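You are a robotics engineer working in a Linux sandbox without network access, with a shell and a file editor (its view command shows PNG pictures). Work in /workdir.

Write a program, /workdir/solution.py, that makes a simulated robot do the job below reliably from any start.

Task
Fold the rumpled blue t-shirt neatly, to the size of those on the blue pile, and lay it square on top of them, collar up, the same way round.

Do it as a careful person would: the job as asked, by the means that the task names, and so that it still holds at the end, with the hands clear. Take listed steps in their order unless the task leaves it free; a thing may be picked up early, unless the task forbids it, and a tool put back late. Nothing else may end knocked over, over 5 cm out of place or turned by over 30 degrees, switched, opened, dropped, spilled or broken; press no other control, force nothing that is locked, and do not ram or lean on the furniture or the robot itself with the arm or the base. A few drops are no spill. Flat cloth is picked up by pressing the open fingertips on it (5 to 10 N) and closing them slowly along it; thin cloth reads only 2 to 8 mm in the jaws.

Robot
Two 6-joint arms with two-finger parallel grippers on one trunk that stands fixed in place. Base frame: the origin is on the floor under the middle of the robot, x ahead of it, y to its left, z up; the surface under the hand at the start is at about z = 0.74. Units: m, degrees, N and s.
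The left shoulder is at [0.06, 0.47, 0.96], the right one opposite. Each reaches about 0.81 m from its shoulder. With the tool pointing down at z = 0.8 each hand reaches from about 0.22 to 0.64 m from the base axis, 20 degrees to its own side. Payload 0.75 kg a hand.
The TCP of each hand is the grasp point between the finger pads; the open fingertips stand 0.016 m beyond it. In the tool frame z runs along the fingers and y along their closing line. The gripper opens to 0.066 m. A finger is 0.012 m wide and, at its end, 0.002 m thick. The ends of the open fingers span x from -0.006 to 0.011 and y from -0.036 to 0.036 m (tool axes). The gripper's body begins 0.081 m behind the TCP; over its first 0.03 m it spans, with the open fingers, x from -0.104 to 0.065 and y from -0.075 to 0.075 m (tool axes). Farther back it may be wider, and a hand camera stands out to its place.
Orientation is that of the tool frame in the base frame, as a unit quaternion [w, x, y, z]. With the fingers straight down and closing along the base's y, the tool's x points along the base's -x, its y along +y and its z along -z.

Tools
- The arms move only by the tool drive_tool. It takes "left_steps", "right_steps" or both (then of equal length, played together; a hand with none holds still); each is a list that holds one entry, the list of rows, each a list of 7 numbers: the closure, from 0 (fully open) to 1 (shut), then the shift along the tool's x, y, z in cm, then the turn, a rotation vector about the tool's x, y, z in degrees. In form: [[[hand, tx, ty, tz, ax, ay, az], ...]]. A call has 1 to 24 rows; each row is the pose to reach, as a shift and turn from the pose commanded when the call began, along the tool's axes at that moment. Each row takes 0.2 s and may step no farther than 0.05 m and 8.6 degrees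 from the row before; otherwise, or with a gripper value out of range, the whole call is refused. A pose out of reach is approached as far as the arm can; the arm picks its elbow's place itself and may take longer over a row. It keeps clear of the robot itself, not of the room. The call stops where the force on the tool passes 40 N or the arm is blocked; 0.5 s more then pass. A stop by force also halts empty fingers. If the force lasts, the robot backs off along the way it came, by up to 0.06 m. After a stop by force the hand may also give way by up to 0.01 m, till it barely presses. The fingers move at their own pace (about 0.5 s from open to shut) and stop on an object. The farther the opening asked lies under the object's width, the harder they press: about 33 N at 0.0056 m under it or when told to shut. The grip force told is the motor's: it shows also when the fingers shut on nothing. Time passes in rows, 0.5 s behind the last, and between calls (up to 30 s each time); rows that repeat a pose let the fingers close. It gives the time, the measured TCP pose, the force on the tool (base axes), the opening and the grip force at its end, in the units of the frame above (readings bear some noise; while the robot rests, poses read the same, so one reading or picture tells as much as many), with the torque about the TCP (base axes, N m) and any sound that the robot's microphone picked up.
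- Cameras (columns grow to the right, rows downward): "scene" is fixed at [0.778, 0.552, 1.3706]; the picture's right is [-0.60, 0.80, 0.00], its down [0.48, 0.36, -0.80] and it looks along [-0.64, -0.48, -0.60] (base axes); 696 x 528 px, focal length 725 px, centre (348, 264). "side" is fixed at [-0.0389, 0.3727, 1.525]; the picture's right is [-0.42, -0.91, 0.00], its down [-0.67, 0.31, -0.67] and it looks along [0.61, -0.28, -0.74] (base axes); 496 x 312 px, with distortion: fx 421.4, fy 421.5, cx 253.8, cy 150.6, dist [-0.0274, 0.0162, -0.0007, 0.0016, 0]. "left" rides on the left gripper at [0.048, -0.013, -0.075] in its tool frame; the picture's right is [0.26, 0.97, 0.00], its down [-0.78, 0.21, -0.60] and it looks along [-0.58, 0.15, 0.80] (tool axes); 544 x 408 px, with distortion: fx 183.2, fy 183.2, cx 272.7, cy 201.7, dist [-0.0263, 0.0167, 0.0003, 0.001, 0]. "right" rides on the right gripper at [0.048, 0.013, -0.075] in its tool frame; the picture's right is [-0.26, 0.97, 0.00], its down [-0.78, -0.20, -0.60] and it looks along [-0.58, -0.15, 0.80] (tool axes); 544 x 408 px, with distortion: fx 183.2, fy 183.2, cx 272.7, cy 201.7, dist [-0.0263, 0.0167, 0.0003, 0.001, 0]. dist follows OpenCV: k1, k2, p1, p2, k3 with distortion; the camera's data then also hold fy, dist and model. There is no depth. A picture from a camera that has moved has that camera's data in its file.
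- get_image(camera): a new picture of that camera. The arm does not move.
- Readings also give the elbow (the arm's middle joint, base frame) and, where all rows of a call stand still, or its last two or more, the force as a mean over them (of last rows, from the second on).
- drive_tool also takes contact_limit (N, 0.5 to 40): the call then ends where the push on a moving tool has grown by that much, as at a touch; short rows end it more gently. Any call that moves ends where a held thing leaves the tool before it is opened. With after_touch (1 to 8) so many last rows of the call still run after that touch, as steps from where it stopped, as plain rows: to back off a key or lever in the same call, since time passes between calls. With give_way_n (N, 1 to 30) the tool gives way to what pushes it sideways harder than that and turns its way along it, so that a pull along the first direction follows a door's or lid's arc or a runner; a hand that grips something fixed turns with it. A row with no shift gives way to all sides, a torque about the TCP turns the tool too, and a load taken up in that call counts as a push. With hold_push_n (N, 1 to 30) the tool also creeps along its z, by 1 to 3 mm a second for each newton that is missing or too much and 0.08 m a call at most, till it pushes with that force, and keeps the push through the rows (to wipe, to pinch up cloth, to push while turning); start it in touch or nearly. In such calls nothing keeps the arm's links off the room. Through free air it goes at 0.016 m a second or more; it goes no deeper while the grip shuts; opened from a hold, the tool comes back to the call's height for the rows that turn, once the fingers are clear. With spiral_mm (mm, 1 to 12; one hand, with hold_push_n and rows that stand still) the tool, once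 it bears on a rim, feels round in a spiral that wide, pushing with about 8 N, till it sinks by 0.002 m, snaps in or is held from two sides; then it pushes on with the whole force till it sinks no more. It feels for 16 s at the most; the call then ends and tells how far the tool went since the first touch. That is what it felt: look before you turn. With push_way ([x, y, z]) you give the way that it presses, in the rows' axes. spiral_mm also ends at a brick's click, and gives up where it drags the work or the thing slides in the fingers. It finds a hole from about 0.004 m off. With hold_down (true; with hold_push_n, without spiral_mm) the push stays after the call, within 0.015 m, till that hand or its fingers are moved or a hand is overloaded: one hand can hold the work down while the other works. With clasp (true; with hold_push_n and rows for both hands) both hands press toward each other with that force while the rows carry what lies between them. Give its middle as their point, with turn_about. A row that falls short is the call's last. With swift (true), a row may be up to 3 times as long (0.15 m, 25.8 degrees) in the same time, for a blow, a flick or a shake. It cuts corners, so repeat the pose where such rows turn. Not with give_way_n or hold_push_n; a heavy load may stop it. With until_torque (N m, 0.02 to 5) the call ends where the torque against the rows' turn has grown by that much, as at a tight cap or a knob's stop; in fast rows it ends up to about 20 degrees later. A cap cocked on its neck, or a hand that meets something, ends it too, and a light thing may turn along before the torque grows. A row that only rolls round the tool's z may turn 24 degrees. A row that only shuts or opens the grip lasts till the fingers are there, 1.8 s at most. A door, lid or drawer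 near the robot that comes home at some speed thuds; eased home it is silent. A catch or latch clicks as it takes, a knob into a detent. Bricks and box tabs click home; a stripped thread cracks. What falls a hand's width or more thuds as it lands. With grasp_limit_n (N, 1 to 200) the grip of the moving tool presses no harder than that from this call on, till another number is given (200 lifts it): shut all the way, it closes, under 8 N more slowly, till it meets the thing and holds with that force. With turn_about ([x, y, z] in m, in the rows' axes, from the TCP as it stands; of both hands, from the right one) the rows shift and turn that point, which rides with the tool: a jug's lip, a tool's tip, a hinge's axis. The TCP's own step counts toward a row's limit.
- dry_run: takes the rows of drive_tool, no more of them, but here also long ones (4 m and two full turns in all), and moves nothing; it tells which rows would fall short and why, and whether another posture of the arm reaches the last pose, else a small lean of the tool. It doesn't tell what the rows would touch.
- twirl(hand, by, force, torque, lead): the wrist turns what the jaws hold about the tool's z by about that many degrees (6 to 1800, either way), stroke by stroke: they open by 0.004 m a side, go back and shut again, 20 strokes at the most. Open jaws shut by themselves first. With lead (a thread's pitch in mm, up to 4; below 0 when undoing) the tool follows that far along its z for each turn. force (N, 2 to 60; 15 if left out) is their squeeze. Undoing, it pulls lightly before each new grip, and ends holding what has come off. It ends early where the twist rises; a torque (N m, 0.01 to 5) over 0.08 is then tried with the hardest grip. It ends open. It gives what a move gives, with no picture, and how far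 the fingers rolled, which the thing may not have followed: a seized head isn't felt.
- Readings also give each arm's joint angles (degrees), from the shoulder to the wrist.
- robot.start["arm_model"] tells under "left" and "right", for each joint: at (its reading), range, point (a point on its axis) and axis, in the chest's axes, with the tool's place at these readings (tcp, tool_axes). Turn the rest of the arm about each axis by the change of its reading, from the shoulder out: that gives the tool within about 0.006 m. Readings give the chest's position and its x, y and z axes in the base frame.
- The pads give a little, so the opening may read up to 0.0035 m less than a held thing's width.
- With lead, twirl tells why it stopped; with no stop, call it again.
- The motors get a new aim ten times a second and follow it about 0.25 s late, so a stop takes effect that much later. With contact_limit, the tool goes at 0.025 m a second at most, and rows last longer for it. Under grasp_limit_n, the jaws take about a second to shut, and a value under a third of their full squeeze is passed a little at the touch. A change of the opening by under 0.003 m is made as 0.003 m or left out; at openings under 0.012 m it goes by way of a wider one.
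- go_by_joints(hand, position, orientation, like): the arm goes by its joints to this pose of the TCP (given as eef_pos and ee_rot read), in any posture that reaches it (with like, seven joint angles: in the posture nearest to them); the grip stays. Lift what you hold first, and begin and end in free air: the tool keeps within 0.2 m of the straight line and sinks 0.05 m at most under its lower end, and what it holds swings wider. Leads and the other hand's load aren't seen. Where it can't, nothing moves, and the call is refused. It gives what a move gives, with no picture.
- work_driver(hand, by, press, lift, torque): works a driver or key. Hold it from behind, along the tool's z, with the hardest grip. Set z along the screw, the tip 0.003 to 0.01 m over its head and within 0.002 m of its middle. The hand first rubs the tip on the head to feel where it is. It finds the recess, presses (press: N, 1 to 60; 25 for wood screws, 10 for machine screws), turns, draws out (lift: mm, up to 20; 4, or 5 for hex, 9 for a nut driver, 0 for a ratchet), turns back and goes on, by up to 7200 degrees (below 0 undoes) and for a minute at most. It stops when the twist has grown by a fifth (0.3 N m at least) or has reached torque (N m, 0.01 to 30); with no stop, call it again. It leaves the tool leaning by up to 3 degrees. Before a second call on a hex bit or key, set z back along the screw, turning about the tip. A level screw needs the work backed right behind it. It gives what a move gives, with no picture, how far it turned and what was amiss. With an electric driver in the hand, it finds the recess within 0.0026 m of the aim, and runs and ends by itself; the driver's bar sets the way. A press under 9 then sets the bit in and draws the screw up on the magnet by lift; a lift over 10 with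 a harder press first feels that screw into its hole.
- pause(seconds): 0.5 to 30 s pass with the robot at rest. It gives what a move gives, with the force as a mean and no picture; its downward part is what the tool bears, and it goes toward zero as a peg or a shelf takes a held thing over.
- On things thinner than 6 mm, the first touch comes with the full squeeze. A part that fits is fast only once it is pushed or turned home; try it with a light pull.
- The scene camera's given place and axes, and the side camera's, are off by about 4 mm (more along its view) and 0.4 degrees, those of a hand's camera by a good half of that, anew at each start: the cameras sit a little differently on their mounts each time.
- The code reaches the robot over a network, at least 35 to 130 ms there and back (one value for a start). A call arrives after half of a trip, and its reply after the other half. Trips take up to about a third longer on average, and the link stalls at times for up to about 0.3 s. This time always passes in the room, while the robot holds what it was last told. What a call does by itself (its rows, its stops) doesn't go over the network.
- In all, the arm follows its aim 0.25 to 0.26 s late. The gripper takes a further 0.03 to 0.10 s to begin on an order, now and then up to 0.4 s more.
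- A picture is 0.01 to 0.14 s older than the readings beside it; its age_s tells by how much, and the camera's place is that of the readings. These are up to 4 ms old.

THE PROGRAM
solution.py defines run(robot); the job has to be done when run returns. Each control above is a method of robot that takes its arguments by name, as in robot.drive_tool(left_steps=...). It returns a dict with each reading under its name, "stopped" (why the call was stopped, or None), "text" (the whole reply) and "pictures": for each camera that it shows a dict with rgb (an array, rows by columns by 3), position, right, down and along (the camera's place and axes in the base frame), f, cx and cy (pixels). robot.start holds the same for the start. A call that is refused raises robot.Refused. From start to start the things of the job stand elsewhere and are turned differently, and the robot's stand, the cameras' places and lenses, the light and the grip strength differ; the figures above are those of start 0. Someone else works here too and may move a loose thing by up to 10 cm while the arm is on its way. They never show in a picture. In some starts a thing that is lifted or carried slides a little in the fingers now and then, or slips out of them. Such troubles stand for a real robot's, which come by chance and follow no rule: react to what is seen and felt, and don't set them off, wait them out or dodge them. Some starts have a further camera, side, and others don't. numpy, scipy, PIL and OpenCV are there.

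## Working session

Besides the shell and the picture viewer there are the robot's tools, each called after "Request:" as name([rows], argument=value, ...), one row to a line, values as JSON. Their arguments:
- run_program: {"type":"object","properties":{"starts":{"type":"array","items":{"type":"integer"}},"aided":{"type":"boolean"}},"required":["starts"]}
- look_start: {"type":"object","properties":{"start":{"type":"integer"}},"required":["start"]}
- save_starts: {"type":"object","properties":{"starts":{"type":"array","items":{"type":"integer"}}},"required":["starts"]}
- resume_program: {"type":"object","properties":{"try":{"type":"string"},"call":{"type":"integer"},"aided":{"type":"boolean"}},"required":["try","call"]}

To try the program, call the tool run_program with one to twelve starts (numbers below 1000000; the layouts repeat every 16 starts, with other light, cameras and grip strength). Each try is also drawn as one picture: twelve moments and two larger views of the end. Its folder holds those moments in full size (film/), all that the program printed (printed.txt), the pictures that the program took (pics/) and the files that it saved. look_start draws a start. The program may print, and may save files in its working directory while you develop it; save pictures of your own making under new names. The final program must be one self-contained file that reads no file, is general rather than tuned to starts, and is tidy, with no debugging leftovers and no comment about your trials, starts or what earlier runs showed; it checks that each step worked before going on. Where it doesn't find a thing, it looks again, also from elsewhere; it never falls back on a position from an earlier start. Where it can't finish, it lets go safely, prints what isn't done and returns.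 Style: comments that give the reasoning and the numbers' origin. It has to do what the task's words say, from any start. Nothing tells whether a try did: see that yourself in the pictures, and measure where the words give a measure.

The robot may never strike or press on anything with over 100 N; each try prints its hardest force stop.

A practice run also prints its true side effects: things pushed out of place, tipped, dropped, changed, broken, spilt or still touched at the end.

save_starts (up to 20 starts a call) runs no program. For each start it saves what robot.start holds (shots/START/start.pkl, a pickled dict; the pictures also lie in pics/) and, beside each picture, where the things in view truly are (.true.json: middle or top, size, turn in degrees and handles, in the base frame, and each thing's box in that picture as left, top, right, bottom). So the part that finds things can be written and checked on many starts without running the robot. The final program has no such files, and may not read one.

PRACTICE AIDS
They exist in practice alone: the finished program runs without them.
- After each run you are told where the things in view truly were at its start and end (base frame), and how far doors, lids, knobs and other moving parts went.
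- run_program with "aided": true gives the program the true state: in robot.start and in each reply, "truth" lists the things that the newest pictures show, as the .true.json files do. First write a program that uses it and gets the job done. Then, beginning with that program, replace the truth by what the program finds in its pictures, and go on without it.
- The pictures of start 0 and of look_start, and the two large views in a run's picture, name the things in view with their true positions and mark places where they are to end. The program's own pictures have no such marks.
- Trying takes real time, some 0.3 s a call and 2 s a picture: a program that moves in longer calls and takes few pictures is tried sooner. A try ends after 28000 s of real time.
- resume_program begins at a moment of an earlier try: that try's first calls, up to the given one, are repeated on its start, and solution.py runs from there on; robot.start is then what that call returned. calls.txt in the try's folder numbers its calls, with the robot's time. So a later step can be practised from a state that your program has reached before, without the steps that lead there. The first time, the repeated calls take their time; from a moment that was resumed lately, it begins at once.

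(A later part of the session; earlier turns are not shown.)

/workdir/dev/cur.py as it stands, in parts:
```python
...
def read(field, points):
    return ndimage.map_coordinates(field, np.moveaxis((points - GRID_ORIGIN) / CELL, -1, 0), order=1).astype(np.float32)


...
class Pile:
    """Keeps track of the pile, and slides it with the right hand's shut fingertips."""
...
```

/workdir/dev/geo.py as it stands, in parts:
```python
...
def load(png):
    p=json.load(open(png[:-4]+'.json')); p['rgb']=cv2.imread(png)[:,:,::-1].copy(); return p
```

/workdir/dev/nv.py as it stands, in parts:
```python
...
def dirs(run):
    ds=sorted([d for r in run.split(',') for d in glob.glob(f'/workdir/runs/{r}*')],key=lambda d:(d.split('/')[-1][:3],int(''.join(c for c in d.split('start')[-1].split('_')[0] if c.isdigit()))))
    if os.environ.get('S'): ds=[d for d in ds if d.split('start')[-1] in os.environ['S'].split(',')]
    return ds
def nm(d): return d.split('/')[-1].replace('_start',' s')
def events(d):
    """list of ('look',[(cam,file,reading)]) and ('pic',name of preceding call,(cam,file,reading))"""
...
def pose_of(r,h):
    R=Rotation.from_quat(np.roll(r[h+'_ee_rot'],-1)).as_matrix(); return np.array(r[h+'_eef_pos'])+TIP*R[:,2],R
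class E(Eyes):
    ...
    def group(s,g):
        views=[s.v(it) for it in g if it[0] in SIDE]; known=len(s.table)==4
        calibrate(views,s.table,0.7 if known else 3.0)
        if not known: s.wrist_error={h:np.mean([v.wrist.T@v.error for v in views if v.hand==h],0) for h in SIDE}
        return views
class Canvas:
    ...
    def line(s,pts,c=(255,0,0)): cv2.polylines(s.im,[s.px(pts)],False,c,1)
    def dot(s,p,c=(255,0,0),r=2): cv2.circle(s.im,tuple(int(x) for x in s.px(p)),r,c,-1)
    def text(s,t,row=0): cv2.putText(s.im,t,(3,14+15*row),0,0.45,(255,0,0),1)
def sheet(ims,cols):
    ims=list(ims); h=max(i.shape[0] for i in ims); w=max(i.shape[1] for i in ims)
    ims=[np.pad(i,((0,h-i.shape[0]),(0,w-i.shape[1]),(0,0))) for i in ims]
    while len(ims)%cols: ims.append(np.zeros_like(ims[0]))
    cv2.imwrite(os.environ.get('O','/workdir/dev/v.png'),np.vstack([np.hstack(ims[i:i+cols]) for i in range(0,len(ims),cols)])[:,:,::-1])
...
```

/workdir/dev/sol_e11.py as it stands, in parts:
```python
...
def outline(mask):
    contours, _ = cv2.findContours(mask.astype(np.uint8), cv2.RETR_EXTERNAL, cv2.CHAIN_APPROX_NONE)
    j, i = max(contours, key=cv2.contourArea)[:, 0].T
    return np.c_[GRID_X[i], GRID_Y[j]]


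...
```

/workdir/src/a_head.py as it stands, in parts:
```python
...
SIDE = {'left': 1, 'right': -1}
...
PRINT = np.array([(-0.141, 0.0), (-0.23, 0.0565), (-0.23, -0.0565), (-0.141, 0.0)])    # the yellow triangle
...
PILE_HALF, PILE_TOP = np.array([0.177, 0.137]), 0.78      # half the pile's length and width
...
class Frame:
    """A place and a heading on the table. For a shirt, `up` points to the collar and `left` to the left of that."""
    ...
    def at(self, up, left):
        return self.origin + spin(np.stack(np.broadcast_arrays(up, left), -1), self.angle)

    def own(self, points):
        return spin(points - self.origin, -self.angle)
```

View /workdir/dev/w.png

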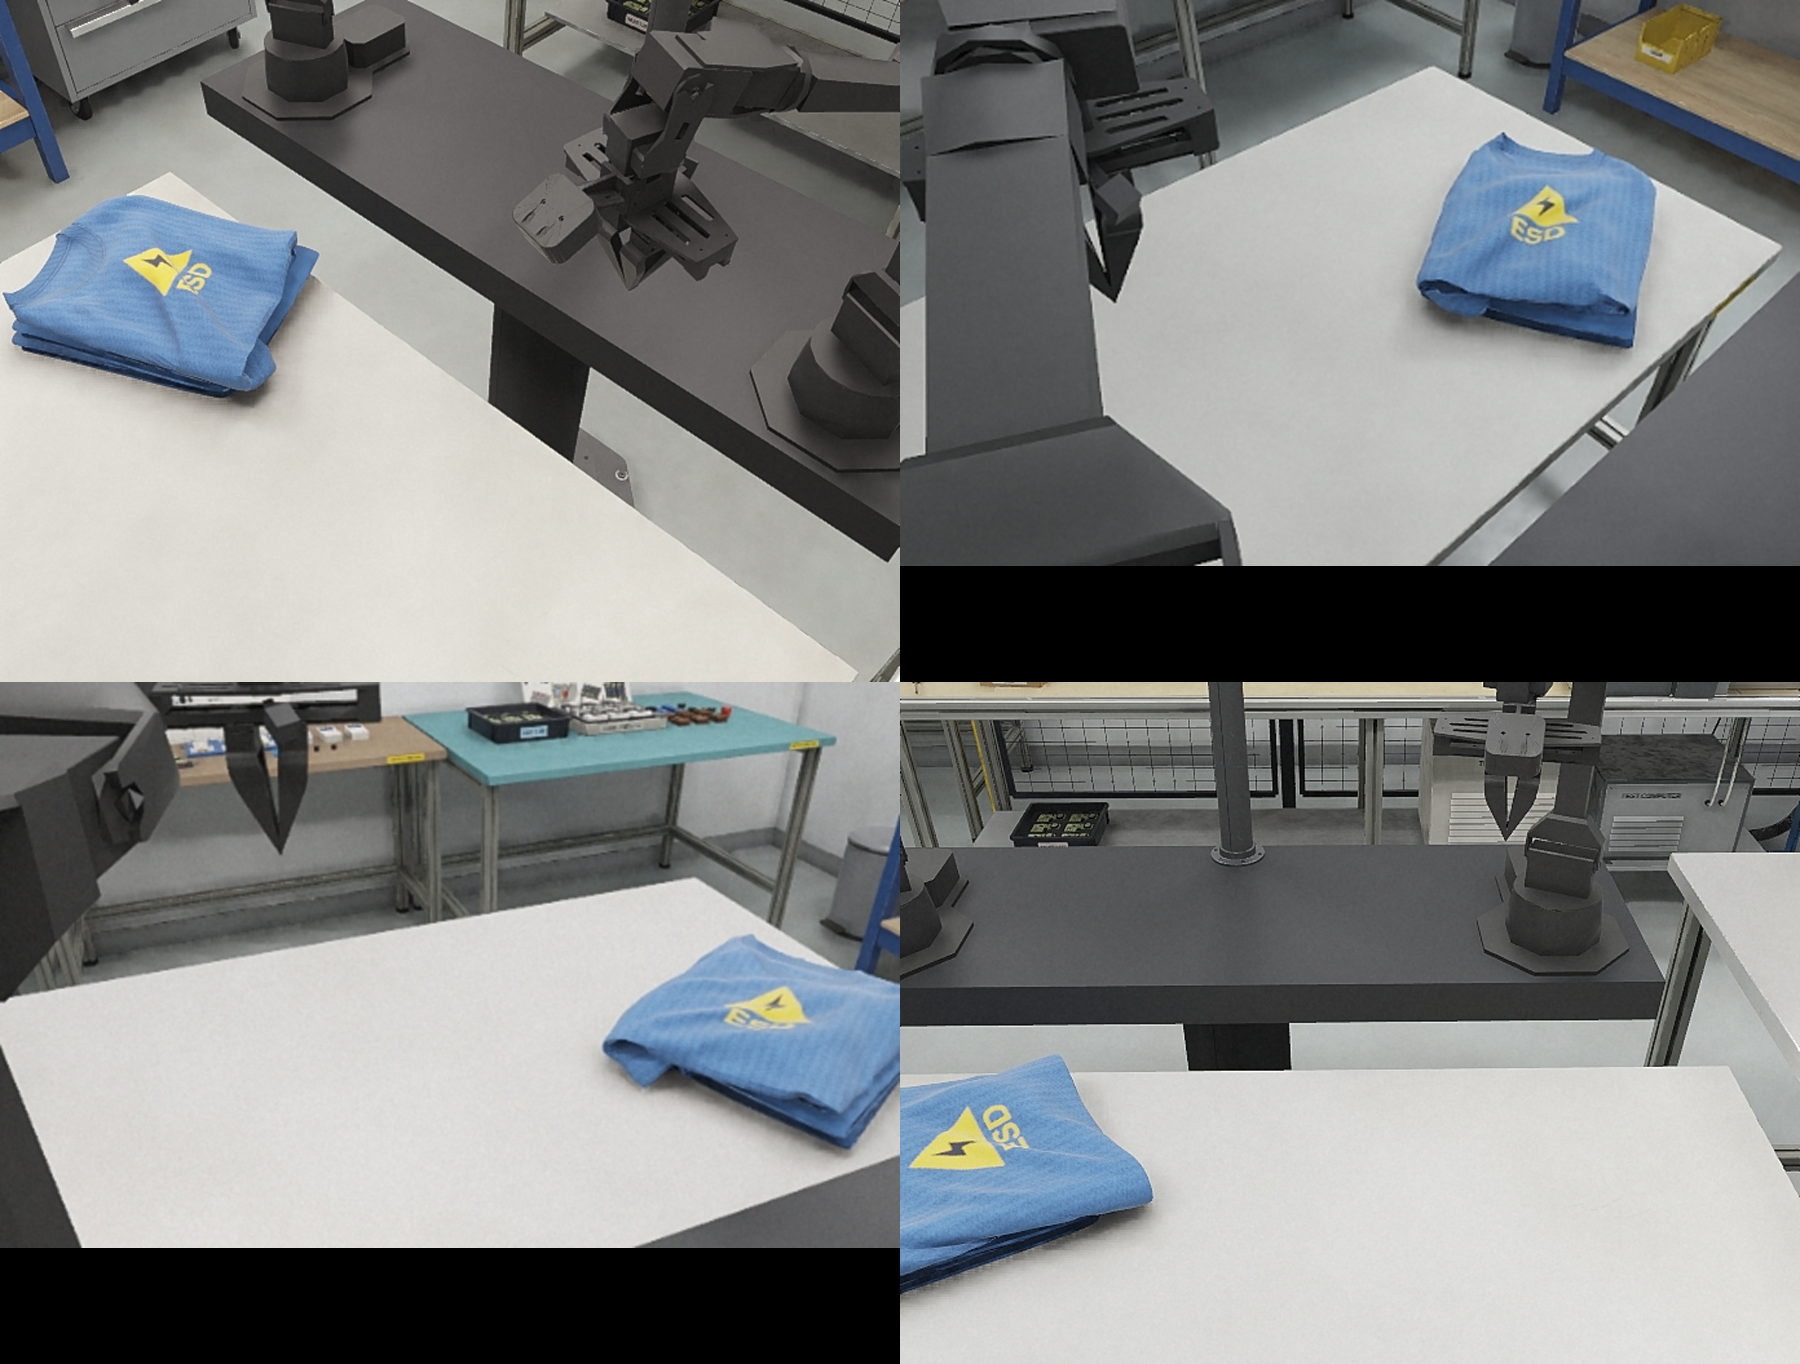

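View /workdir/dev/v.png

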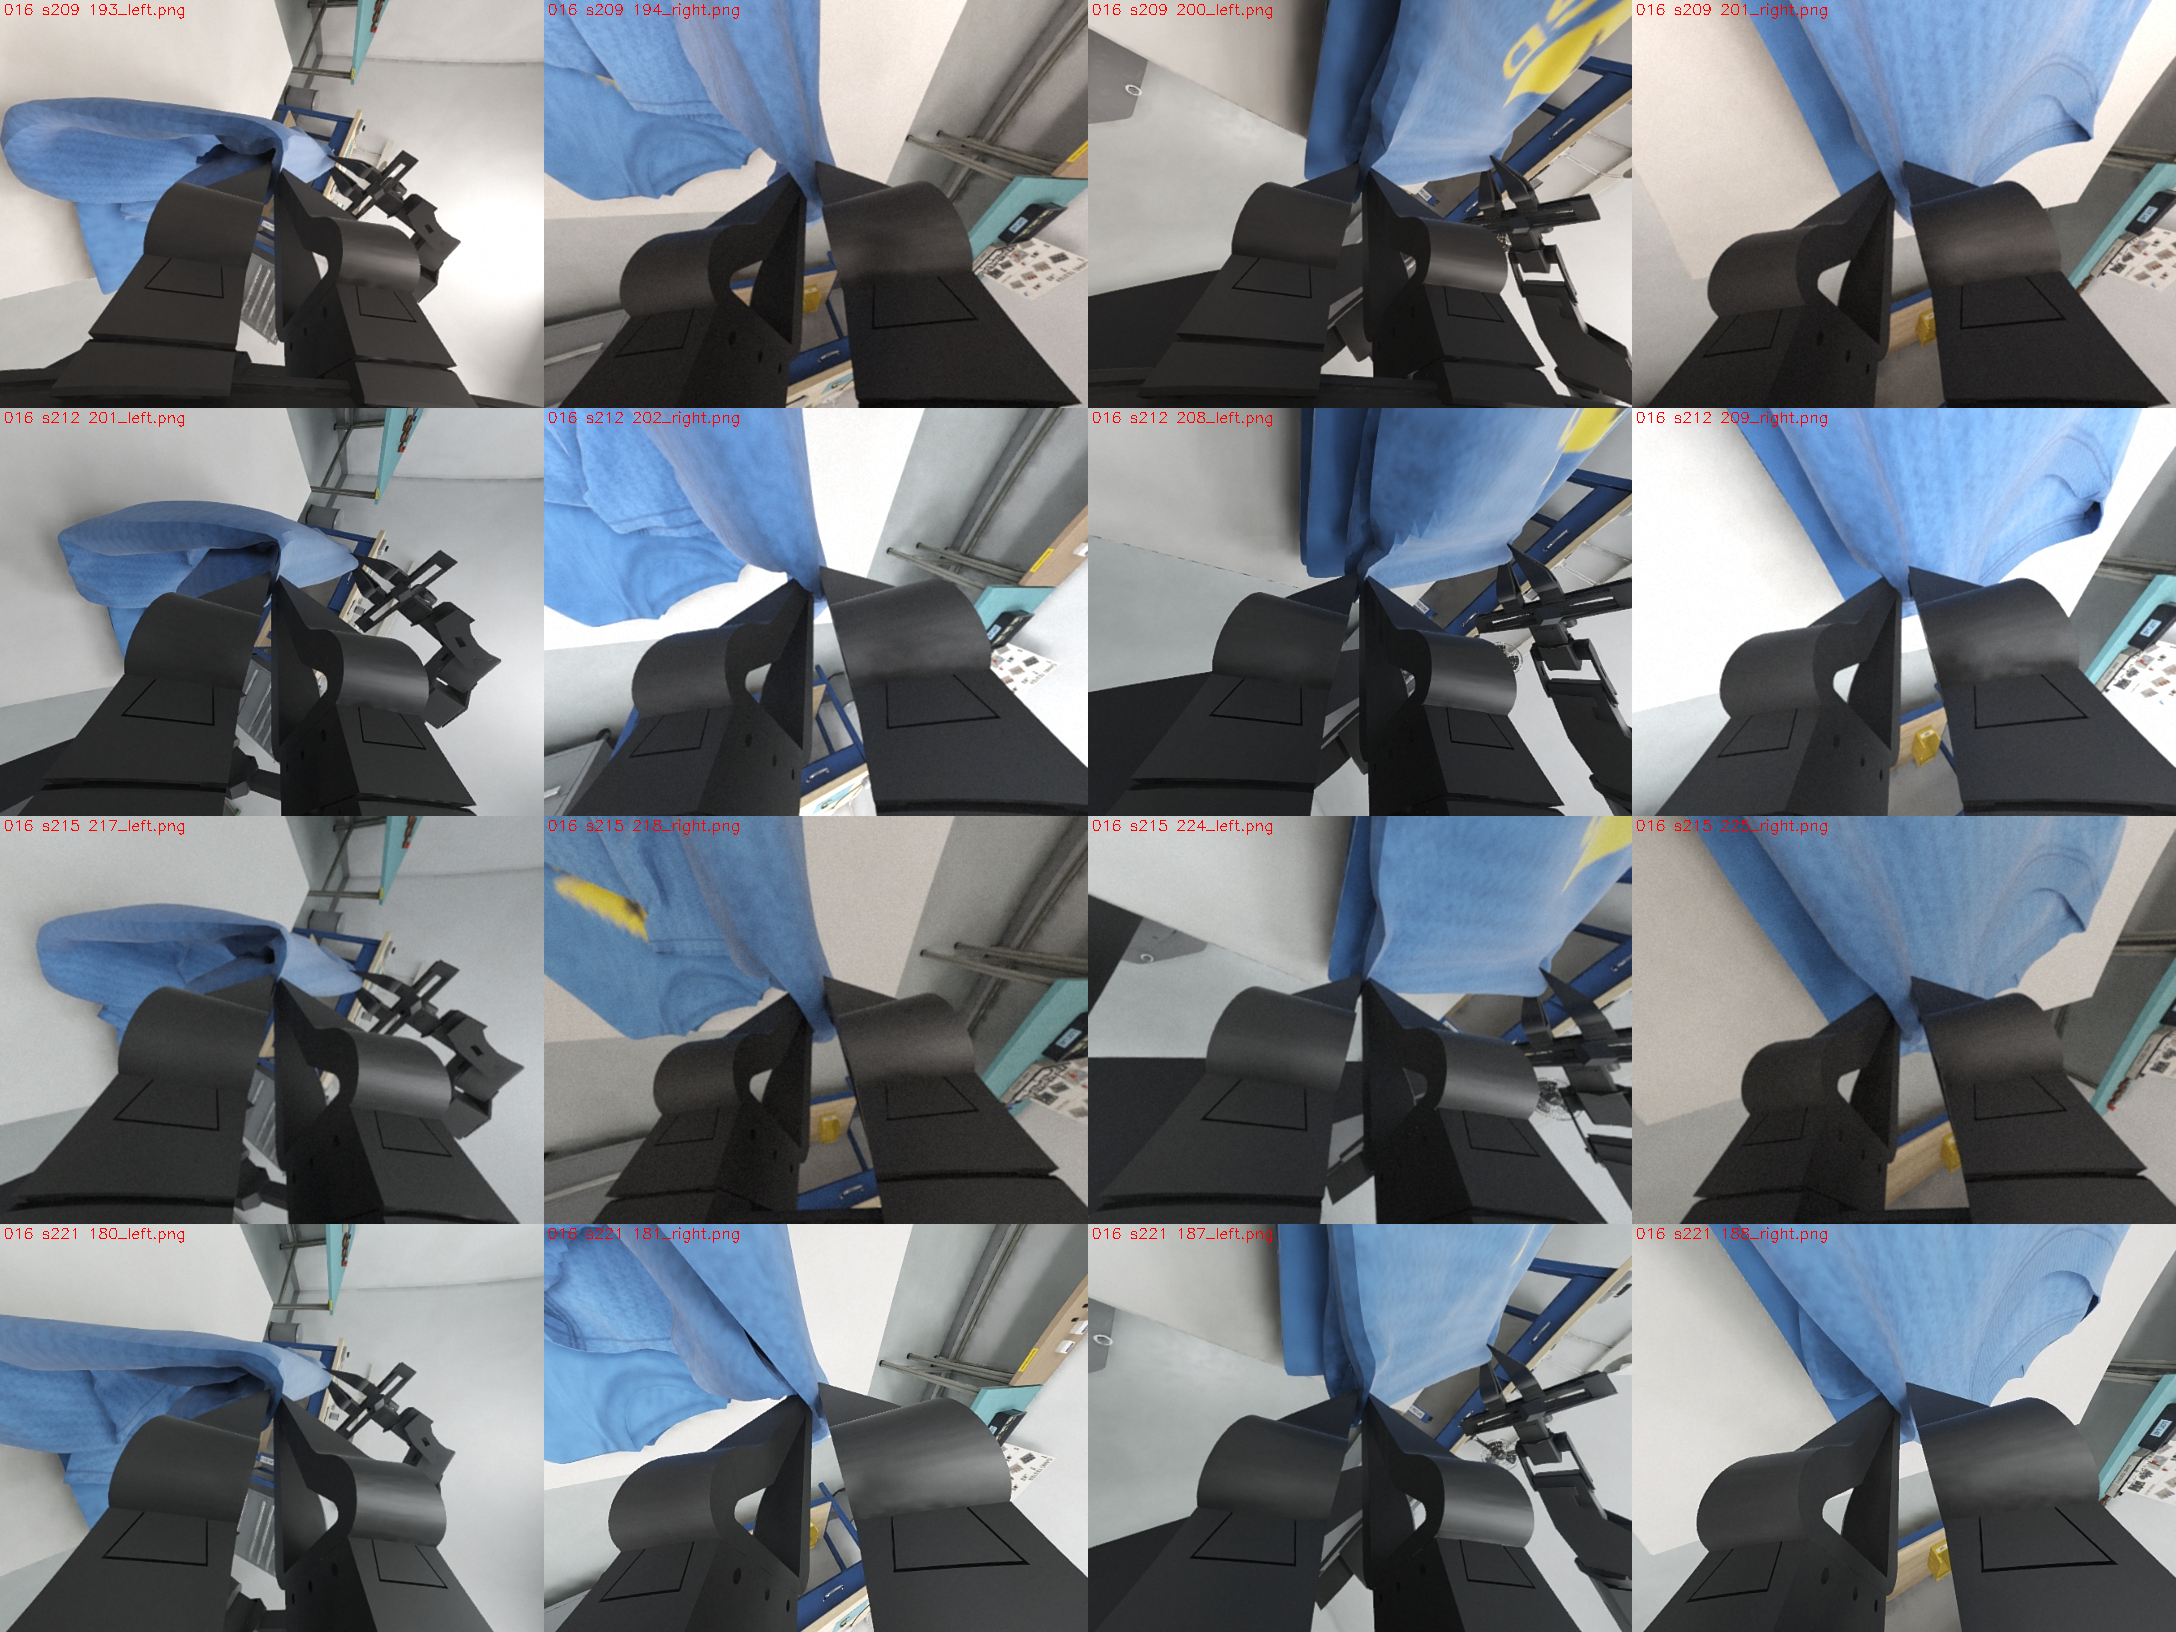

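```bash
cd /workdir; cat > dev/stk2.py <<'E'
exec(open('/workdir/dev/nv.py').read())
import re
ims=[]
for d in dirs(sys.argv[1]):
    t=open(d+'/dbg.txt').read(); m=re.search(r'laid on \[ *(\S+) +(\S+) *\] (\S+)\n\[(\d+)',t)
    if not m: continue
    cx,cy,a,n=map(float,m.groups()); L=[g for k,g in events(d) if k=='look' and g]; e=E(); e.group(L[0])
    after=[g for g in L if g[0][3]>n][0]; lg=pickle.load(open(d+'/log.pkl','rb')); last=[x for x in lg if x[0]<n and x[1]=='lay_on_pile'][-1]
    f=Frame([cx,cy],a); V=e.group([it for it in after if it[0] in SIDE]); cv=Canvas(V,float(os.environ.get('Z',0.80)),f,(-0.25,0.25),(-0.2,0.2),0.0008); cv.line(f.at(*Pile(None,None).outline.T))
    for k in np.arange(-0.2,0.21,0.05):
        for j in np.arange(-0.15,0.16,0.05): cv.dot(f.at(k,j),(255,255,255),1)
    for h in SIDE: p=pose_of(last[2],h)[0]; cv.dot(p,(255,0,0),3); print(nm(d),h,f.own(p[:2]).round(3),p[2].round(3))
    cv.line(Frame(f.at(PILE_HALF[0],0),a).at(*PRINT.T),(0,120,0)); cv.text(nm(d)); ims.append(cv.im)
sheet(ims,int(sys.argv[2]))
E
python dev/stk2.py 016 4; grep -h -E "^pinch|^span|^pack" runs/016_start{212,215,221}/dbg.txt | grep -B3 span
```

```text
016 s209 left [-0.164 -0.12 ] 0.804
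016 s209 right [ 0.094 -0.099] 0.806
016 s212 left [-0.164 -0.121] 0.807
016 s212 right [ 0.096 -0.099] 0.807
016 s215 left [-0.166 -0.122] 0.805
016 s215 right [ 0.083 -0.099] 0.806
016 s221 left [-0.161 -0.123] 0.813
016 s221 right [ 0.089 -0.101] 0.807
pack foot [0.31  0.156] -0.5 0.8978105 front [0.673 0.138] -5.0 0.7461756 True [0.375, 0.373, 0.367, 0.355, 0.343] print [-0.202  0.001]
pinch right [0.571 0.009] shift [ 0.008 -0.006] agree 0.9878899
pinch left [0.315 0.032] shift [-0.002 -0.002] agree 0.9979257
span 0.261 length 0.355
--
pack foot [0.306 0.157] 0.0 0.94193506 front [0.662 0.163] 1.5 0.6417947 True [0.348, 0.352, 0.356, 0.36, 0.36] print [-0.201  0.   ]
pinch right [0.566 0.023] shift [ 0.014 -0.002] agree 0.99250853
pinch left [0.314 0.017] shift [0.006 0.004] agree 0.99055374
span 0.251 length 0.36
--
pack foot [0.312 0.133] -1.0 0.9568888 front [0.664 0.135] -0.5 0.59214425 True [0.346, 0.349, 0.352, 0.353, 0.35] print [-0.194  0.   ]
pinch right [ 0.578 -0.002] shift [ 0.01  -0.002] agree 0.98474604
pinch left [0.318 0.001] shift [0.006 0.006] agree 0.9864005
span 0.255 length 0.353
```

View /workdir/dev/v.png

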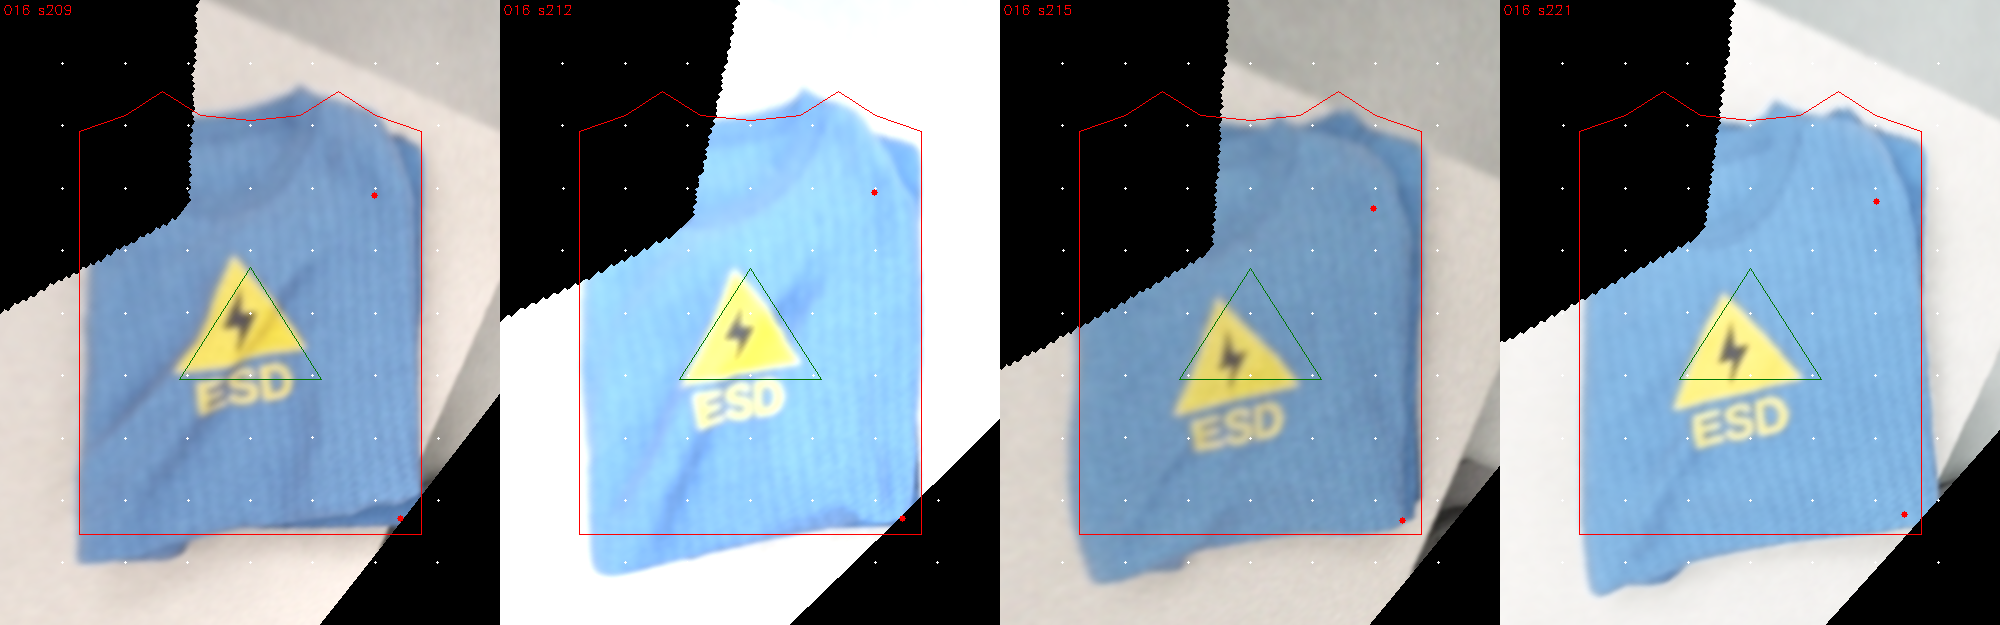

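```bash
cd /workdir; grep -h -o -E "left the tool[^\]]{0,40}|slid[a-z ]{0,30}|slip[a-z ]{0,30}" runs/0{09,10,11,12,13,14,15,16}*/dbg.txt | sort | uniq -c | sort -rn | head; grep -l "left the tool" runs/*/dbg.txt | wc -l; ls runs | wc -l; for f in $(grep -l "left the tool" runs/01[0-6]*/dbg.txt); do echo $f; grep -A2 "left the tool" $f | cut -c1-170; done | head -90; for s in 211 217; do grep -B7 -A8 -m1 "force" runs/016_start$s/dbg.txt | cut -c1-170; done
```

```text
     18 slide t
     18 slid 
     14 left the tool;
      3 slide
20
114
runs/011_start5/dbg.txt
[45 shut t=81.7 real=993] stopped in row 6 (right hand): the held thing left the tool; the comma
    l [0.446 0.301 1.199] off [-4.  1. -1.] F[-4.  2. -6.] w0.0 
    r [0.369 0.064 0.746] off [ 3.  0. 14.] F[ -3. -10.   1.] w0.0198 
runs/012_start14/dbg.txt
[87 shut t=172.5 real=1775] stopped in row 12 (left hand): the held thing left the tool; the comma
    l [0.554 0.291 0.746] off [-3.  1.  3.] F[-4.  1.  2.] w0.0067 
    r [ 0.449 -0.14   1.175] off [-1. -0. -5.] F[-12. -12. -15.] w0.0 
runs/012_start15/dbg.txt
[76 shut t=139.6 real=2066] stopped in row 11 (left hand): the held thing left the tool; the comma
    l [0.525 0.308 0.746] off [-3. -1.  4.] F[ 1. -0.  3.] w0.0168 
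    r [ 0.449 -0.142  1.174] off [-1. -2. -6.] F[2. 1. 3.] w0.0 
runs/012_start7/dbg.txt
[87 shut t=160.1 real=1771] stopped in row 15 (left hand): the held thing left the tool; the comma
    l [0.535 0.331 0.745] off [ 4. -0. 12.] F[-0.  2.  5.] w0.0124 
    r [ 0.448 -0.141  1.173] off [-2. -1. -7.] F[1. 0. 1.] w0.0 
--
[113 undo t=193.3 real=2413] stopped in row 1 (right hand): the held thing left the tool; the comma
    l [0.372 0.252 0.995] off [-8.  2. -5.] F[0. 1. 0.] w0.066 
    r [0.522 0.1   0.758] off [ -4.   7. -55.] F[3. 6. 1.] w0.0118 
runs/013_start100/dbg.txt
[43 shut t=76.4 real=1446] stopped in row 6 (left hand): the held thing left the tool; the comman
    l [0.342 0.39  0.743] off [ 8. -6.  4.] F[2. 1. 4.] w0.0212 
    r [ 0.335 -0.028  0.742] off [4. 3. 6.] F[-1. -0.  4.] w0.0229 
runs/013_start108/dbg.txt
[126 move* t=209.9 real=2868] stopped in row 7 (left hand): the held thing left the tool; the comman
    l [ 0.427 -0.158  1.161] off [-108.  -52.  144.] F[ 6. -8.  4.] w0.0 
    r [ 0.606 -0.477  1.111] off [-102.  -58.  114.] F[ 6. -0. -1.] w0.0 
runs/013_start112/dbg.txt
[12 move t=20.8 real=529] stopped in row 19 (right hand): the held thing left the tool; the comm
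    l [0.208 0.588 1.345] off [-3.  8.  5.] F[0. 1. 4.] w0.0033 
    r [0.213 0.002 1.36 ] off [  2.   2. -10.] F[ -3.  -8. -14.] w0.0 
runs/013_start97/dbg.txt
[26 move t=52.4 real=1120] stopped in row 1 (left hand): the held thing left the tool; the comman
    l [0.493 0.43  1.385] off [-7.  5.  5.] F[ 5. -1. 11.] w0.0006 
    r [ 0.507 -0.097  1.365] off [  7.   3. -15.] F[5. 5. 8.] w0.0022 
runs/016_start208/dbg.txt
[40 fold_in_half t=66.9 real=975]  stopped in row 9 (left hand): the held thing left the tool; the comman
    l [0.52  0.565 1.188] off [305.  56. 163.] F[-6. -1. -9.] w0.0 
    r [ 0.255 -0.01   1.026] off [ 3. -2.  7.] F[4. 9. 6.] w0.0019 
runs/016_start212/dbg.txt
[127 shut t=189.0 real=1927]  stopped in row 6 (left hand): the held thing left the tool; the comman
    l [0.316 0.37  0.743] off [ 3. -1. -1.] F[-1. -0.  8.] w0.022 
    r [ 0.32  -0.052  0.743] off [-0.  2. -3.] F[-3. -3.  4.] w0.022 
runs/016_start215/dbg.txt
[159 shut t=243.8 real=2497]  stopped in row 12 (right hand): the held thing left the tool; the comm
    r [0.569 0.029 0.756] off [1. 1. 2.] F[2. 2. 2.] w0.0086 
[160 shut t=244.6 real=2516]  
runs/016_start220/dbg.txt
[16 spread_out t=19.1 real=300]  stopped in row 3 (left hand): the held thing left the tool; the comman
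    l [0.652 0.373 0.824] off [ -3.   1. -25.] F[-3.  0. -1.] w0.0 
    r [ 0.428 -0.109  0.82 ] off [ -5.  -2. -23.] F[4. 4. 1.] w0.0055 
runs/016_start221/dbg.txt
[125 shut t=191.3 real=1945]  stopped in row 12 (right hand): the held thing left the tool; the comm
    r [0.583 0.002 0.749] off [ 3. -2. -7.] F[10. 11. -0.] w0.0091 
[126 shut t=192.1 real=1963]  
pinch right [ 0.504 -0.076] shift [-0.002 -0.002] agree 0.97948503
[11 pinch t=9.8 real=37]  
    l [0.534 0.456 0.76 ] off [ 3. -2.  4.] F[ 2. -1.  3.] w0.0502 
    r [ 0.504 -0.075  0.76 ] off [ 1.  4. 10.] F[2. 2. 3.] w0.0502 
[12 pinch t=10.6 real=53]  
    l [0.533 0.456 0.745] off [ 3. -1.  4.] F[ 3. -1.  4.] w0.0502 
    r [ 0.503 -0.076  0.744] off [-0.  4.  8.] F[-4. -4.  3.] w0.0502 
[15 shut t=12.5 real=111]  stopped in row 6 (right hand): the force on the tool passed its limit 
    l [0.534 0.452 0.743] off [ 4. -5.  3.] F[-2. -1.  2.] w0.0251 
    r [ 0.503 -0.076  0.741] off [0. 4. 6.] F[-11.  -9.   0.] w0.0445 
SETBACK stopped in row 6 (right hand): the force on the tool passed its limit at 40 N (the readings are from after the stop); the commanded pose is now the measured one
[16 release t=18.8 real=265]  
    l [0.53  0.456 0.843] off [ -4.   4. -15.] F[ 0.  1. -4.] w0.03 
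    r [ 0.501 -0.079  0.839] off [ -2.  -3. -18.] F[ 0. -1. -5.] w0.0296 
[17 look t=21.3 real=272]  
    l [0.363 0.331 1.122] off [ 3.  1. -8.] F[ 1.  0. -4.] w0.0 
pinch right [ 0.417 -0.127] shift [-0.002 -0.   ] agree 0.9822984
[11 pinch t=9.8 real=33]  
    l [0.583 0.38  0.758] off [ 1. -3.  5.] F[-2.  0.  3.] w0.0499 
    r [ 0.417 -0.126  0.76 ] off [ 3.  5. 10.] F[2. 4. 4.] w0.0505 
[12 pinch t=10.6 real=49]  
    l [0.582 0.38  0.744] off [-1. -2.  4.] F[-8.  2.  4.] w0.0499 
    r [ 0.416 -0.126  0.745] off [ 3.  5. 10.] F[3. 3. 4.] w0.0505 
[15 shut t=12.7 real=118]  stopped in row 6 (right hand): the force on the tool passed its limit 
    l [0.584 0.376 0.742] off [ 1. -7.  2.] F[-3.  0.  3.] w0.0252 
    r [ 0.417 -0.125  0.74 ] off [3. 6. 5.] F[ 2.  2. -1.] w0.0447 
SETBACK stopped in row 6 (right hand): the force on the tool passed its limit at 40 N (the readings are from after the stop); the commanded pose is now the measured one
[16 release t=15.0 real=184]  
    l [0.58  0.378 0.839] off [ -4.   2. -19.] F[-2. -1. -6.] w0.0299 
    r [ 0.412 -0.131  0.84 ] off [ -5.  -6. -15.] F[-1. -1. -6.] w0.0299 
[17 look t=17.4 real=188]  
    l [0.361 0.329 1.121] off [ 1. -1. -9.] F[-1. -0. -7.] w0.0 grep: runs/014*/dbg.txt: No such file or directory
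grep: runs/015*/dbg.txt: No such file or directory
```

```bash
cd /workdir; grep -B14 -A3 "left the tool" runs/013_start112/dbg.txt | cut -c1-150; echo; grep -B22 -A8 "left the tool" runs/013_start97/dbg.txt | cut -c1-150; ls runs; cat runs/016_start212/printed.txt | tail -20; tail -5 runs/016_start212/calls.txt
```

```text
    r [ 0.447 -0.141  1.188] off [-3. -1.  8.] F[-12. -10. -13.] w0.0 
   pic 6 ('left', 'right') [[0.475, 0.498, 0.742], [0.5, 0.479, 0.742], [0.412, -0.069, 0.741], [0.47, -0.061, 0.761]] [0.34, 0.13, 0.741] 0.31 0.802 
table {(0, -1): np.float64(0.24089370468770235), (0, 1): np.float64(0.9377418770224636), (1, -1): np.float64(-0.5040246376679949), (1, 1): np.float64(
   pinch {'left': ([0.494, 0.469, 0.74], 0), 'right': ([0.361, -0.041, 0.74], 0)}
[7 over t=7.3 real=18] 
    l [0.494 0.468 0.789] off [-0. -1.  9.] F[ 2. -1.  4.] w0.0499 
    r [ 0.365 -0.04   0.791] off [ 4.  0. 11.] F[1. 3. 3.] w0.0499 
[8 down t=8.4 real=37] 
    l [0.494 0.469 0.746] off [ 0. -1.  9.] F[1. 0. 4.] w0.0499 
    r [ 0.362 -0.04   0.746] off [ 5.  1. 10.] F[3. 3. 3.] w0.0499 
   pic 10 ('left', 'right') [[0.475, 0.498, 0.742], [0.5, 0.479, 0.742], [0.412, -0.069, 0.741], [0.47, -0.062, 0.761]] [0.34, 0.13, 0.741] 0.31 0.802
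[11 shut t=15.7 real=317] 
    l [0.496 0.464 0.743] off [ 2. -7.  6.] F[ 2. -3. 11.] w0.0089 
    r [ 0.362 -0.035  0.743] off [5. 6. 7.] F[-2. -1. 10.] w0.0056 
[12 move t=20.8 real=529] stopped in row 19 (right hand): the held thing left the tool; the comm
    l [0.208 0.588 1.345] off [-3.  8.  5.] F[0. 1. 4.] w0.0033 
    r [0.213 0.002 1.36 ] off [  2.   2. -10.] F[ -3.  -8. -14.] w0.0 
neck 0.5508937046877024 xm 0.6824949798994366 zr 1.06307433517502

    r [ 0.674 -0.     0.951] off [-4. -0.  1.] F[-12.  -9.  -1.] w0.0022 
   pic 17 ('left',) [[0.779, 0.577, 0.751], [0.79, 0.455, 0.742], [0.687, -0.018, 0.939], [0.312, 0.286, 0.744]] [0.543, -0.007, 0.742] 0.49 0.969 {}
[18 look t=33.5 real=762] 
    l [0.355 0.166 1.086] off [-5.  6.  6.] F[-9.  9. -7.] w0.0 
    r [ 0.674 -0.001  0.951] off [-4. -1.  1.] F[-11.  -7.  -1.] w0.0022 
   pic 19 ('left',) [[0.779, 0.577, 0.751], [0.79, 0.455, 0.742], [0.687, -0.018, 0.939], [0.312, 0.286, 0.744]] [0.543, -0.007, 0.742] 0.49 0.97 {}
   pic 20 ('scene',) [[0.779, 0.577, 0.751], [0.79, 0.455, 0.742], [0.687, -0.018, 0.939], [0.312, 0.286, 0.744]] [0.543, -0.007, 0.742] 0.49 0.97 {}
shoulder [0.44399657 0.03912259] 27.29957221133284 u 0.24
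   pinch {'left': ([0.444, 0.039, 0.74], 0)}
[21 over t=37.0 real=797] 
    l [0.447 0.041 0.792] off [ 3.  2. 12.] F[ 2. -2.  3.] w0.045 
    r [ 0.674 -0.001  0.951] off [-3. -1.  1.] F[-7. -6. -1.] w0.0022 
[22 down t=38.1 real=806] 
    l [0.445 0.038 0.745] off [ 4.  1. 11.] F[ 4. -3.  4.] w0.045 
    r [ 0.674 -0.001  0.951] off [-3. -1.  1.] F[-7. -6. -0.] w0.0022 
   pic 23 ('left',) [[0.779, 0.577, 0.751], [0.79, 0.455, 0.742], [0.687, -0.018, 0.939], [0.312, 0.286, 0.744]] [0.542, -0.007, 0.742] 0.49 0.969 {}
[24 shut t=45.5 real=892] 
    l [0.447 0.035 0.74 ] off [ 6. -2.  6.] F[-2.  3.  9.] w0.0034 
    r [ 0.675 -0.001  0.95 ] off [-3. -1.  0.] F[-4. -3.  1.] w0.0022 
[25 move t=51.0 real=1062] 
    l [0.467 0.404 1.376] off [-9. -8.  5.] F[ 1. -9.  8.] w0.0028 
    r [ 0.509 -0.083  1.351] off [  3.  13. -20.] F[ 6. 13.  2.] w0.0022 
[26 move t=52.4 real=1120] stopped in row 1 (left hand): the held thing left the tool; the comman
    l [0.493 0.43  1.385] off [-7.  5.  5.] F[ 5. -1. 11.] w0.0006 
    r [ 0.507 -0.097  1.365] off [  7.   3. -15.] F[5. 5. 8.] w0.0022 
[27 move t=55.1 real=1193] 
    l [0.633 0.426 1.38 ] off [-3.  1. -0.] F[-15.   2. -14.] w0.0006 
    r [ 0.635 -0.098  1.378] off [-0.  2. -2.] F[-16. -11. -12.] w0.0022 
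   pic 28 ('scene',) [[0.448, -0.021, 0.755], [0.642, -0.083, 0.82], [0.624, -0.122, 1.35], [0.634, -0.059, 0.752]] [0.697, -0.126, 1.12] 0.1 1.393 {}
[29 move t=59.5 real=1292] 
    l [0.323 0.425 1.029] off [ 7. -0. -1.] F[10.  0.  3.] w0.0006 
002_start0
003_start2
003_start3
003_start4
003_start7
004_start0
004_start11
004_start14
004_start15
004_start2
004_start3
004_start4
004_start5
004_start6
004_start7
004_start8
004_start9
005_start0
005_start11
005_start14
005_start15
005_start2
005_start3
005_start4
005_start5
005_start6
005_start7
005_start8
005_start9
006_start0
006_start11
006_start14
006_start15
006_start2
006_start3
006_start4
006_start5
006_start6
006_start7
006_start8
006_start9
007_start0
007_start11
007_start14
007_start15
007_start2
007_start3
007_start4
007_start5
007_start6
007_start7
007_start8
007_start9
008_start0
008_start15
008_start5
008_start8
009_start0
009_start11
009_start14
009_start15
009_start2
009_start3
009_start4
009_start5
009_start6
009_start7
009_start8
009_start9
010_start4
011_start0
011_start11
011_start14
011_start15
011_start2
011_start3
011_start4
011_start5
011_start6
011_start7
011_start8
011_start9
012_start0
012_start11
012_start14
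012_start15
012_start2
012_start3
012_start4
012_start5
012_start6
012_start7
012_start8
012_start9
013_start100
013_start106
013_start108
013_start109
013_start112
013_start97
014_start0
015_start1
016_start208
016_start209
016_start210
016_start211
016_start212
016_start213
016_start215
016_start217
016_start218
016_start220
016_start221
016_start223
Setback: the pile is not to be seen
Setback: the pile is not to be seen
209 314.2 s get_image
210 315.9 s drive_tool
211 315.9 s get_image
212 318.7 s drive_tool
213 318.8 s get_image
```

```bash
cd /workdir; python - <<'E'
import pickle,numpy as np,glob
for s in (209,212,215,221):
    lg=pickle.load(open(f'runs/016_start{s}/log.pkl','rb'))
    tr=[e for e in lg if e[2].get('truth')]
    print(s,len(tr))
    for t in tr[-1][2]['truth']: print('   ',t)
    J=np.array([[e[2]['left_joint angles'],e[2]['right_joint angles']] for e in lg if e[1]=='lay_on_pile' and 'left_joint angles' in e[2]])
    print(J.min(0),J.max(0))
w=[]
for f in glob.glob('runs/016*/log.pkl'):
    for e in pickle.load(open(f,'rb')):
        if e[1] in('look','push') and 'right_gripper_width' in e[2]: w.append(e[2]['right_gripper_width'])
w=np.array(w); print(np.unique(w[w<0.002],return_counts=True))
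st=pickle.load(open(glob.glob('shots/*/start.pkl')[0],'rb'))
print([j['range'] for j in st['arm_model']['left']['joints']] if 'joints' in st['arm_model']['left'] else st['arm_model']['left'])
E
cat dev/mock2.py
```

```text
209 197
    {'name': 'blue t-shirt', 'centre': [0.482, -0.334, 0.793], 'corners': [[0.648, -0.21, 0.789], [0.297, -0.211, 0.794], [0.364, -0.477, 0.804], [0.674, -0.43, 0.781]], 'top_z': 0.825, 'own_corners': [[0.569, -0.333, 0.781], [0.585, -0.357, 0.789], [0.548, -0.326, 0.795], [0.494, -0.382, 0.78]], 'lies_open': 0.27, 'neck': [0.669, -0.293, 0.781]}
    {'name': 'folded blue t-shirt', 'centre': [0.504, -0.336, 0.769], 'size': [0.286, 0.372, 0.02], 'yaw': -89.0, 'tilt': 0, 'foot_top_z': [0.76, 0.779]}
    {'name': 'folded blue t-shirt', 'centre': [0.523, -0.334, 0.749], 'size': [0.286, 0.372, 0.02], 'yaw': -90.0, 'tilt': 0, 'foot_top_z': [0.736, 0.762]}
[[  25.7   -1.     0.    30.1   -1.7   11.4 -106.4]
 [  -9.9  -11.5    0.    30.6  -13.8   18.6    2.7]] [[ 71.4  63.9   0.   77.5   8.1 107.7  10.4]
 [ 44.7  63.2   0.  137.5  59.8 120.6  76.7]]
212 213
    {'name': 'blue t-shirt', 'centre': [0.424, -0.351, 0.795], 'corners': [[0.597, -0.235, 0.788], [0.243, -0.239, 0.796], [0.297, -0.484, 0.792], [0.621, -0.436, 0.784]], 'top_z': 0.826, 'own_corners': [[0.519, -0.344, 0.781], [0.522, -0.402, 0.802], [0.516, -0.326, 0.795], [0.456, -0.397, 0.78]], 'lies_open': 0.27, 'neck': [0.619, -0.318, 0.781]}
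    {'name': 'folded blue t-shirt', 'centre': [0.455, -0.353, 0.769], 'size': [0.286, 0.372, 0.02], 'yaw': -88.0, 'tilt': 0, 'foot_top_z': [0.76, 0.779]}
    {'name': 'folded blue t-shirt', 'centre': [0.465, -0.349, 0.749], 'size': [0.286, 0.372, 0.02], 'yaw': -91.0, 'tilt': 0, 'foot_top_z': [0.736, 0.762]}
[[  25.8   -0.3    0.    29.9   -0.4   12.  -100.8]
 [  -7.9   -9.2    0.    31.5  -31.6   20.1    3.9]] [[ 72.   63.4   0.   88.6   9.7 108.1  10.5]
 [ 48.7  62.7   0.  134.4  56.6 117.1  75. ]]
215 228
    {'name': 'blue t-shirt', 'centre': [0.412, -0.288, 0.792], 'corners': [[0.589, -0.161, 0.796], [0.229, -0.169, 0.77], [0.29, -0.431, 0.793], [0.596, -0.389, 0.782]], 'top_z': 0.823, 'own_corners': [[0.499, -0.31, 0.781], [0.516, -0.311, 0.782], [0.5, -0.29, 0.786], [0.385, -0.339, 0.78]], 'lies_open': 0.28, 'neck': [0.594, -0.241, 0.781]}
    {'name': 'folded blue t-shirt', 'centre': [0.459, -0.301, 0.769], 'size': [0.286, 0.372, 0.02], 'yaw': -89.0, 'tilt': 0, 'foot_top_z': [0.76, 0.779]}
    {'name': 'folded blue t-shirt', 'centre': [0.474, -0.299, 0.749], 'size': [0.286, 0.372, 0.02], 'yaw': -90.0, 'tilt': 0, 'foot_top_z': [0.736, 0.762]}
[[  25.4   -1.4    0.    31.6   -0.7   20.1 -106.5]
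 [  -2.1  -18.4    0.    45.6  -27.7   12.5  -11.1]] [[ 72.3  62.2   0.   85.8   7.8 108.   10.4]
 [ 48.2  61.8   0.  144.6  82.1 114.1  81.3]]
221 194
    {'name': 'blue t-shirt', 'centre': [0.467, -0.342, 0.792], 'corners': [[0.65, -0.206, 0.782], [0.285, -0.221, 0.77], [0.361, -0.495, 0.809], [0.672, -0.432, 0.786]], 'top_z': 0.819, 'own_corners': [[0.554, -0.356, 0.781], [0.587, -0.333, 0.781], [0.604, -0.406, 0.781], [0.465, -0.399, 0.78]], 'lies_open': 0.28, 'neck': [0.658, -0.284, 0.781]}
    {'name': 'folded blue t-shirt', 'centre': [0.518, -0.343, 0.769], 'size': [0.286, 0.372, 0.02], 'yaw': -89.0, 'tilt': 0, 'foot_top_z': [0.76, 0.779]}
    {'name': 'folded blue t-shirt', 'centre': [0.531, -0.342, 0.749], 'size': [0.286, 0.372, 0.02], 'yaw': -92.0, 'tilt': 0, 'foot_top_z': [0.736, 0.762]}
[[  25.4   -2.     0.    34.9   -6.3    8.6 -104.9]
 [  -5.9   -8.2    0.    39.9  -18.3   17.5    5.3]] [[ 69.8  61.7   0.   80.3   7.9 107.4  10.4]
 [ 45.2  62.3   0.  133.8  60.1 108.5  77. ]]
(array([0.    , 0.0019]), array([287,   3]))
{'at': [37.6, -5.45, 0.0, 90.88, -0.01, 95.21, 37.5], 'range': [[-175.0, 175.0], [-104.0, 70.0], [0.0, 0.0], [2.0, 178.0], [-175.0, 175.0], [-105.0, 126.0], [-175.0, 175.0]], 'point': [[0.06, 0.47, -0.048], [0.06, 0.47, 0.0], [0.06, 0.47, 0.0], [0.0844, 0.4512, 0.3043], [0.2424, 0.3296, 0.3202], [0.3213, 0.2687, 0.3282], [0.3204, 0.2695, 0.2234]], 'axis': [[0.0, 0.0, -1.0], [0.6102, 0.7923, 0.0], [0.0, 0.0, 0.0], [0.6102, 0.7923, 0.0], [-0.7898, 0.6082, -0.0796], [0.6102, 0.7923, 0.0002], [0.0088, -0.007, 0.9999]], 'slides': [False, False, False, False, False, False, False], 'tcp': [0.3197, 0.2701, 0.1284], 'tool_axes': [[-1.0, 0.0009, 0.008], [0.001, 1.0, 0.007], [-0.008, 0.007, -0.9999]]}
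import sys,pickle,json,os,numpy as np
src=open('/workdir/dev/mock.py').read(); exec(src[:src.index("EV={}")])
os.makedirs('/tmp/mock',exist_ok=True); os.chdir('/tmp/mock')
for n in sys.argv[1:] or ['0']:
    if os.path.exists('dbg.txt'): os.remove('dbg.txt')
    g={}; argv=sys.argv; exec(compile(open('/workdir/dev/nv.py').read().replace("exec(open('/workdir/dev/cur.py').read())",""),'nv','exec').co_consts and open('/workdir/dev/cur.py').read(),g)
    keep=g['say']; exec(open('/workdir/dev/nv.py').read().replace("exec(open('/workdir/dev/cur.py').read())",""),g); g['say']=keep
    d=g['glob'].glob(f'/workdir/runs/01[23]_start{n}')[0]; L=[x for k,x in g['events'](d) if k=='look']; e=g['E'](); V0=e.group(L[0]); V1=e.group(L[1])
    GRID,Frame,cv2=g['GRID'],g['Frame'],g['cv2']; S={'stage':0}
    def fill(img,pts): cv2.fillPoly(img,[np.round((pts-g['GRID_ORIGIN'])/0.002)[:,::-1].astype(np.int32)],1)
    class P: pass
    real_plan=g['Eyes'].plan
    def plan(self,views,z):
        job=g['Logged'].job
        if S['stage']==0: return real_plan(self,[v for v in V0 if v.hand in {w.hand for w in views}],z)
        if S['stage']==1: return real_plan(self,V1,z)
        p=P(); p.cloth=-np.ones(GRID.shape[:2],np.float32); p.print=p.cloth.copy(); f=job.pile.frame
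        fill(p.cloth,f.at(*job.pile.outline.T)); fill(p.print,f.at(*(g['PRINT']+[0.177,0]).T))
        if not job.laid:
            k=S['pack']; top=g['neckline'](-0.3,0.3); top[:,0]=np.minimum(top[:,0],0 if S['stage']>2 else -0.07)
            fill(p.cloth,k.at(*np.r_[top,[(-0.24,0.3),(-0.24,0.247),(-0.36,0.247),(-0.36,-0.247),(-0.24,-0.247),(-0.24,-0.3)]].T)); fill(p.print,k.at(*g['PRINT'].T))
        return p
    g['Eyes'].plan=plan; g['drift']=lambda *a:(np.zeros(2),1.0); g['calibrate']=lambda v,t,d:t.update(e.table)
    def view(self,hand,white=None):
        v=P(); v.hand=hand; v.wrist=np.eye(3); v.error=np.zeros(3); self.white[hand]=1; return v
    g['Eyes'].view=view
    def wrap(name,stage,dx=None):
        f=getattr(g['Job'],name)
        def w(self,*a):
            r=f(self,*a); S['stage']=stage
            if dx is not None:
                m=(self.arms.tip('left')+self.arms.tip('right'))/2; S['pack']=Frame([m[0]+dx,m[1]+(0.025 if stage==2 else 0)],0)
            return r
        setattr(g['Job'],name,w)
    wrap('spread_out',1); wrap('fold_in_half',2,0.08); wrap('hang_by_foot',3,0.332)
    m=M(int(n)%16); g['run'](m)
    print(n,'t',round(m.t,1)); print(''.join(l[:170].rstrip()+'\n' for l in open('dbg.txt') if ('!!' in l or 'SETB' in l or (os.environ.get('V') and l[0] not in ' ['))),end='')
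```

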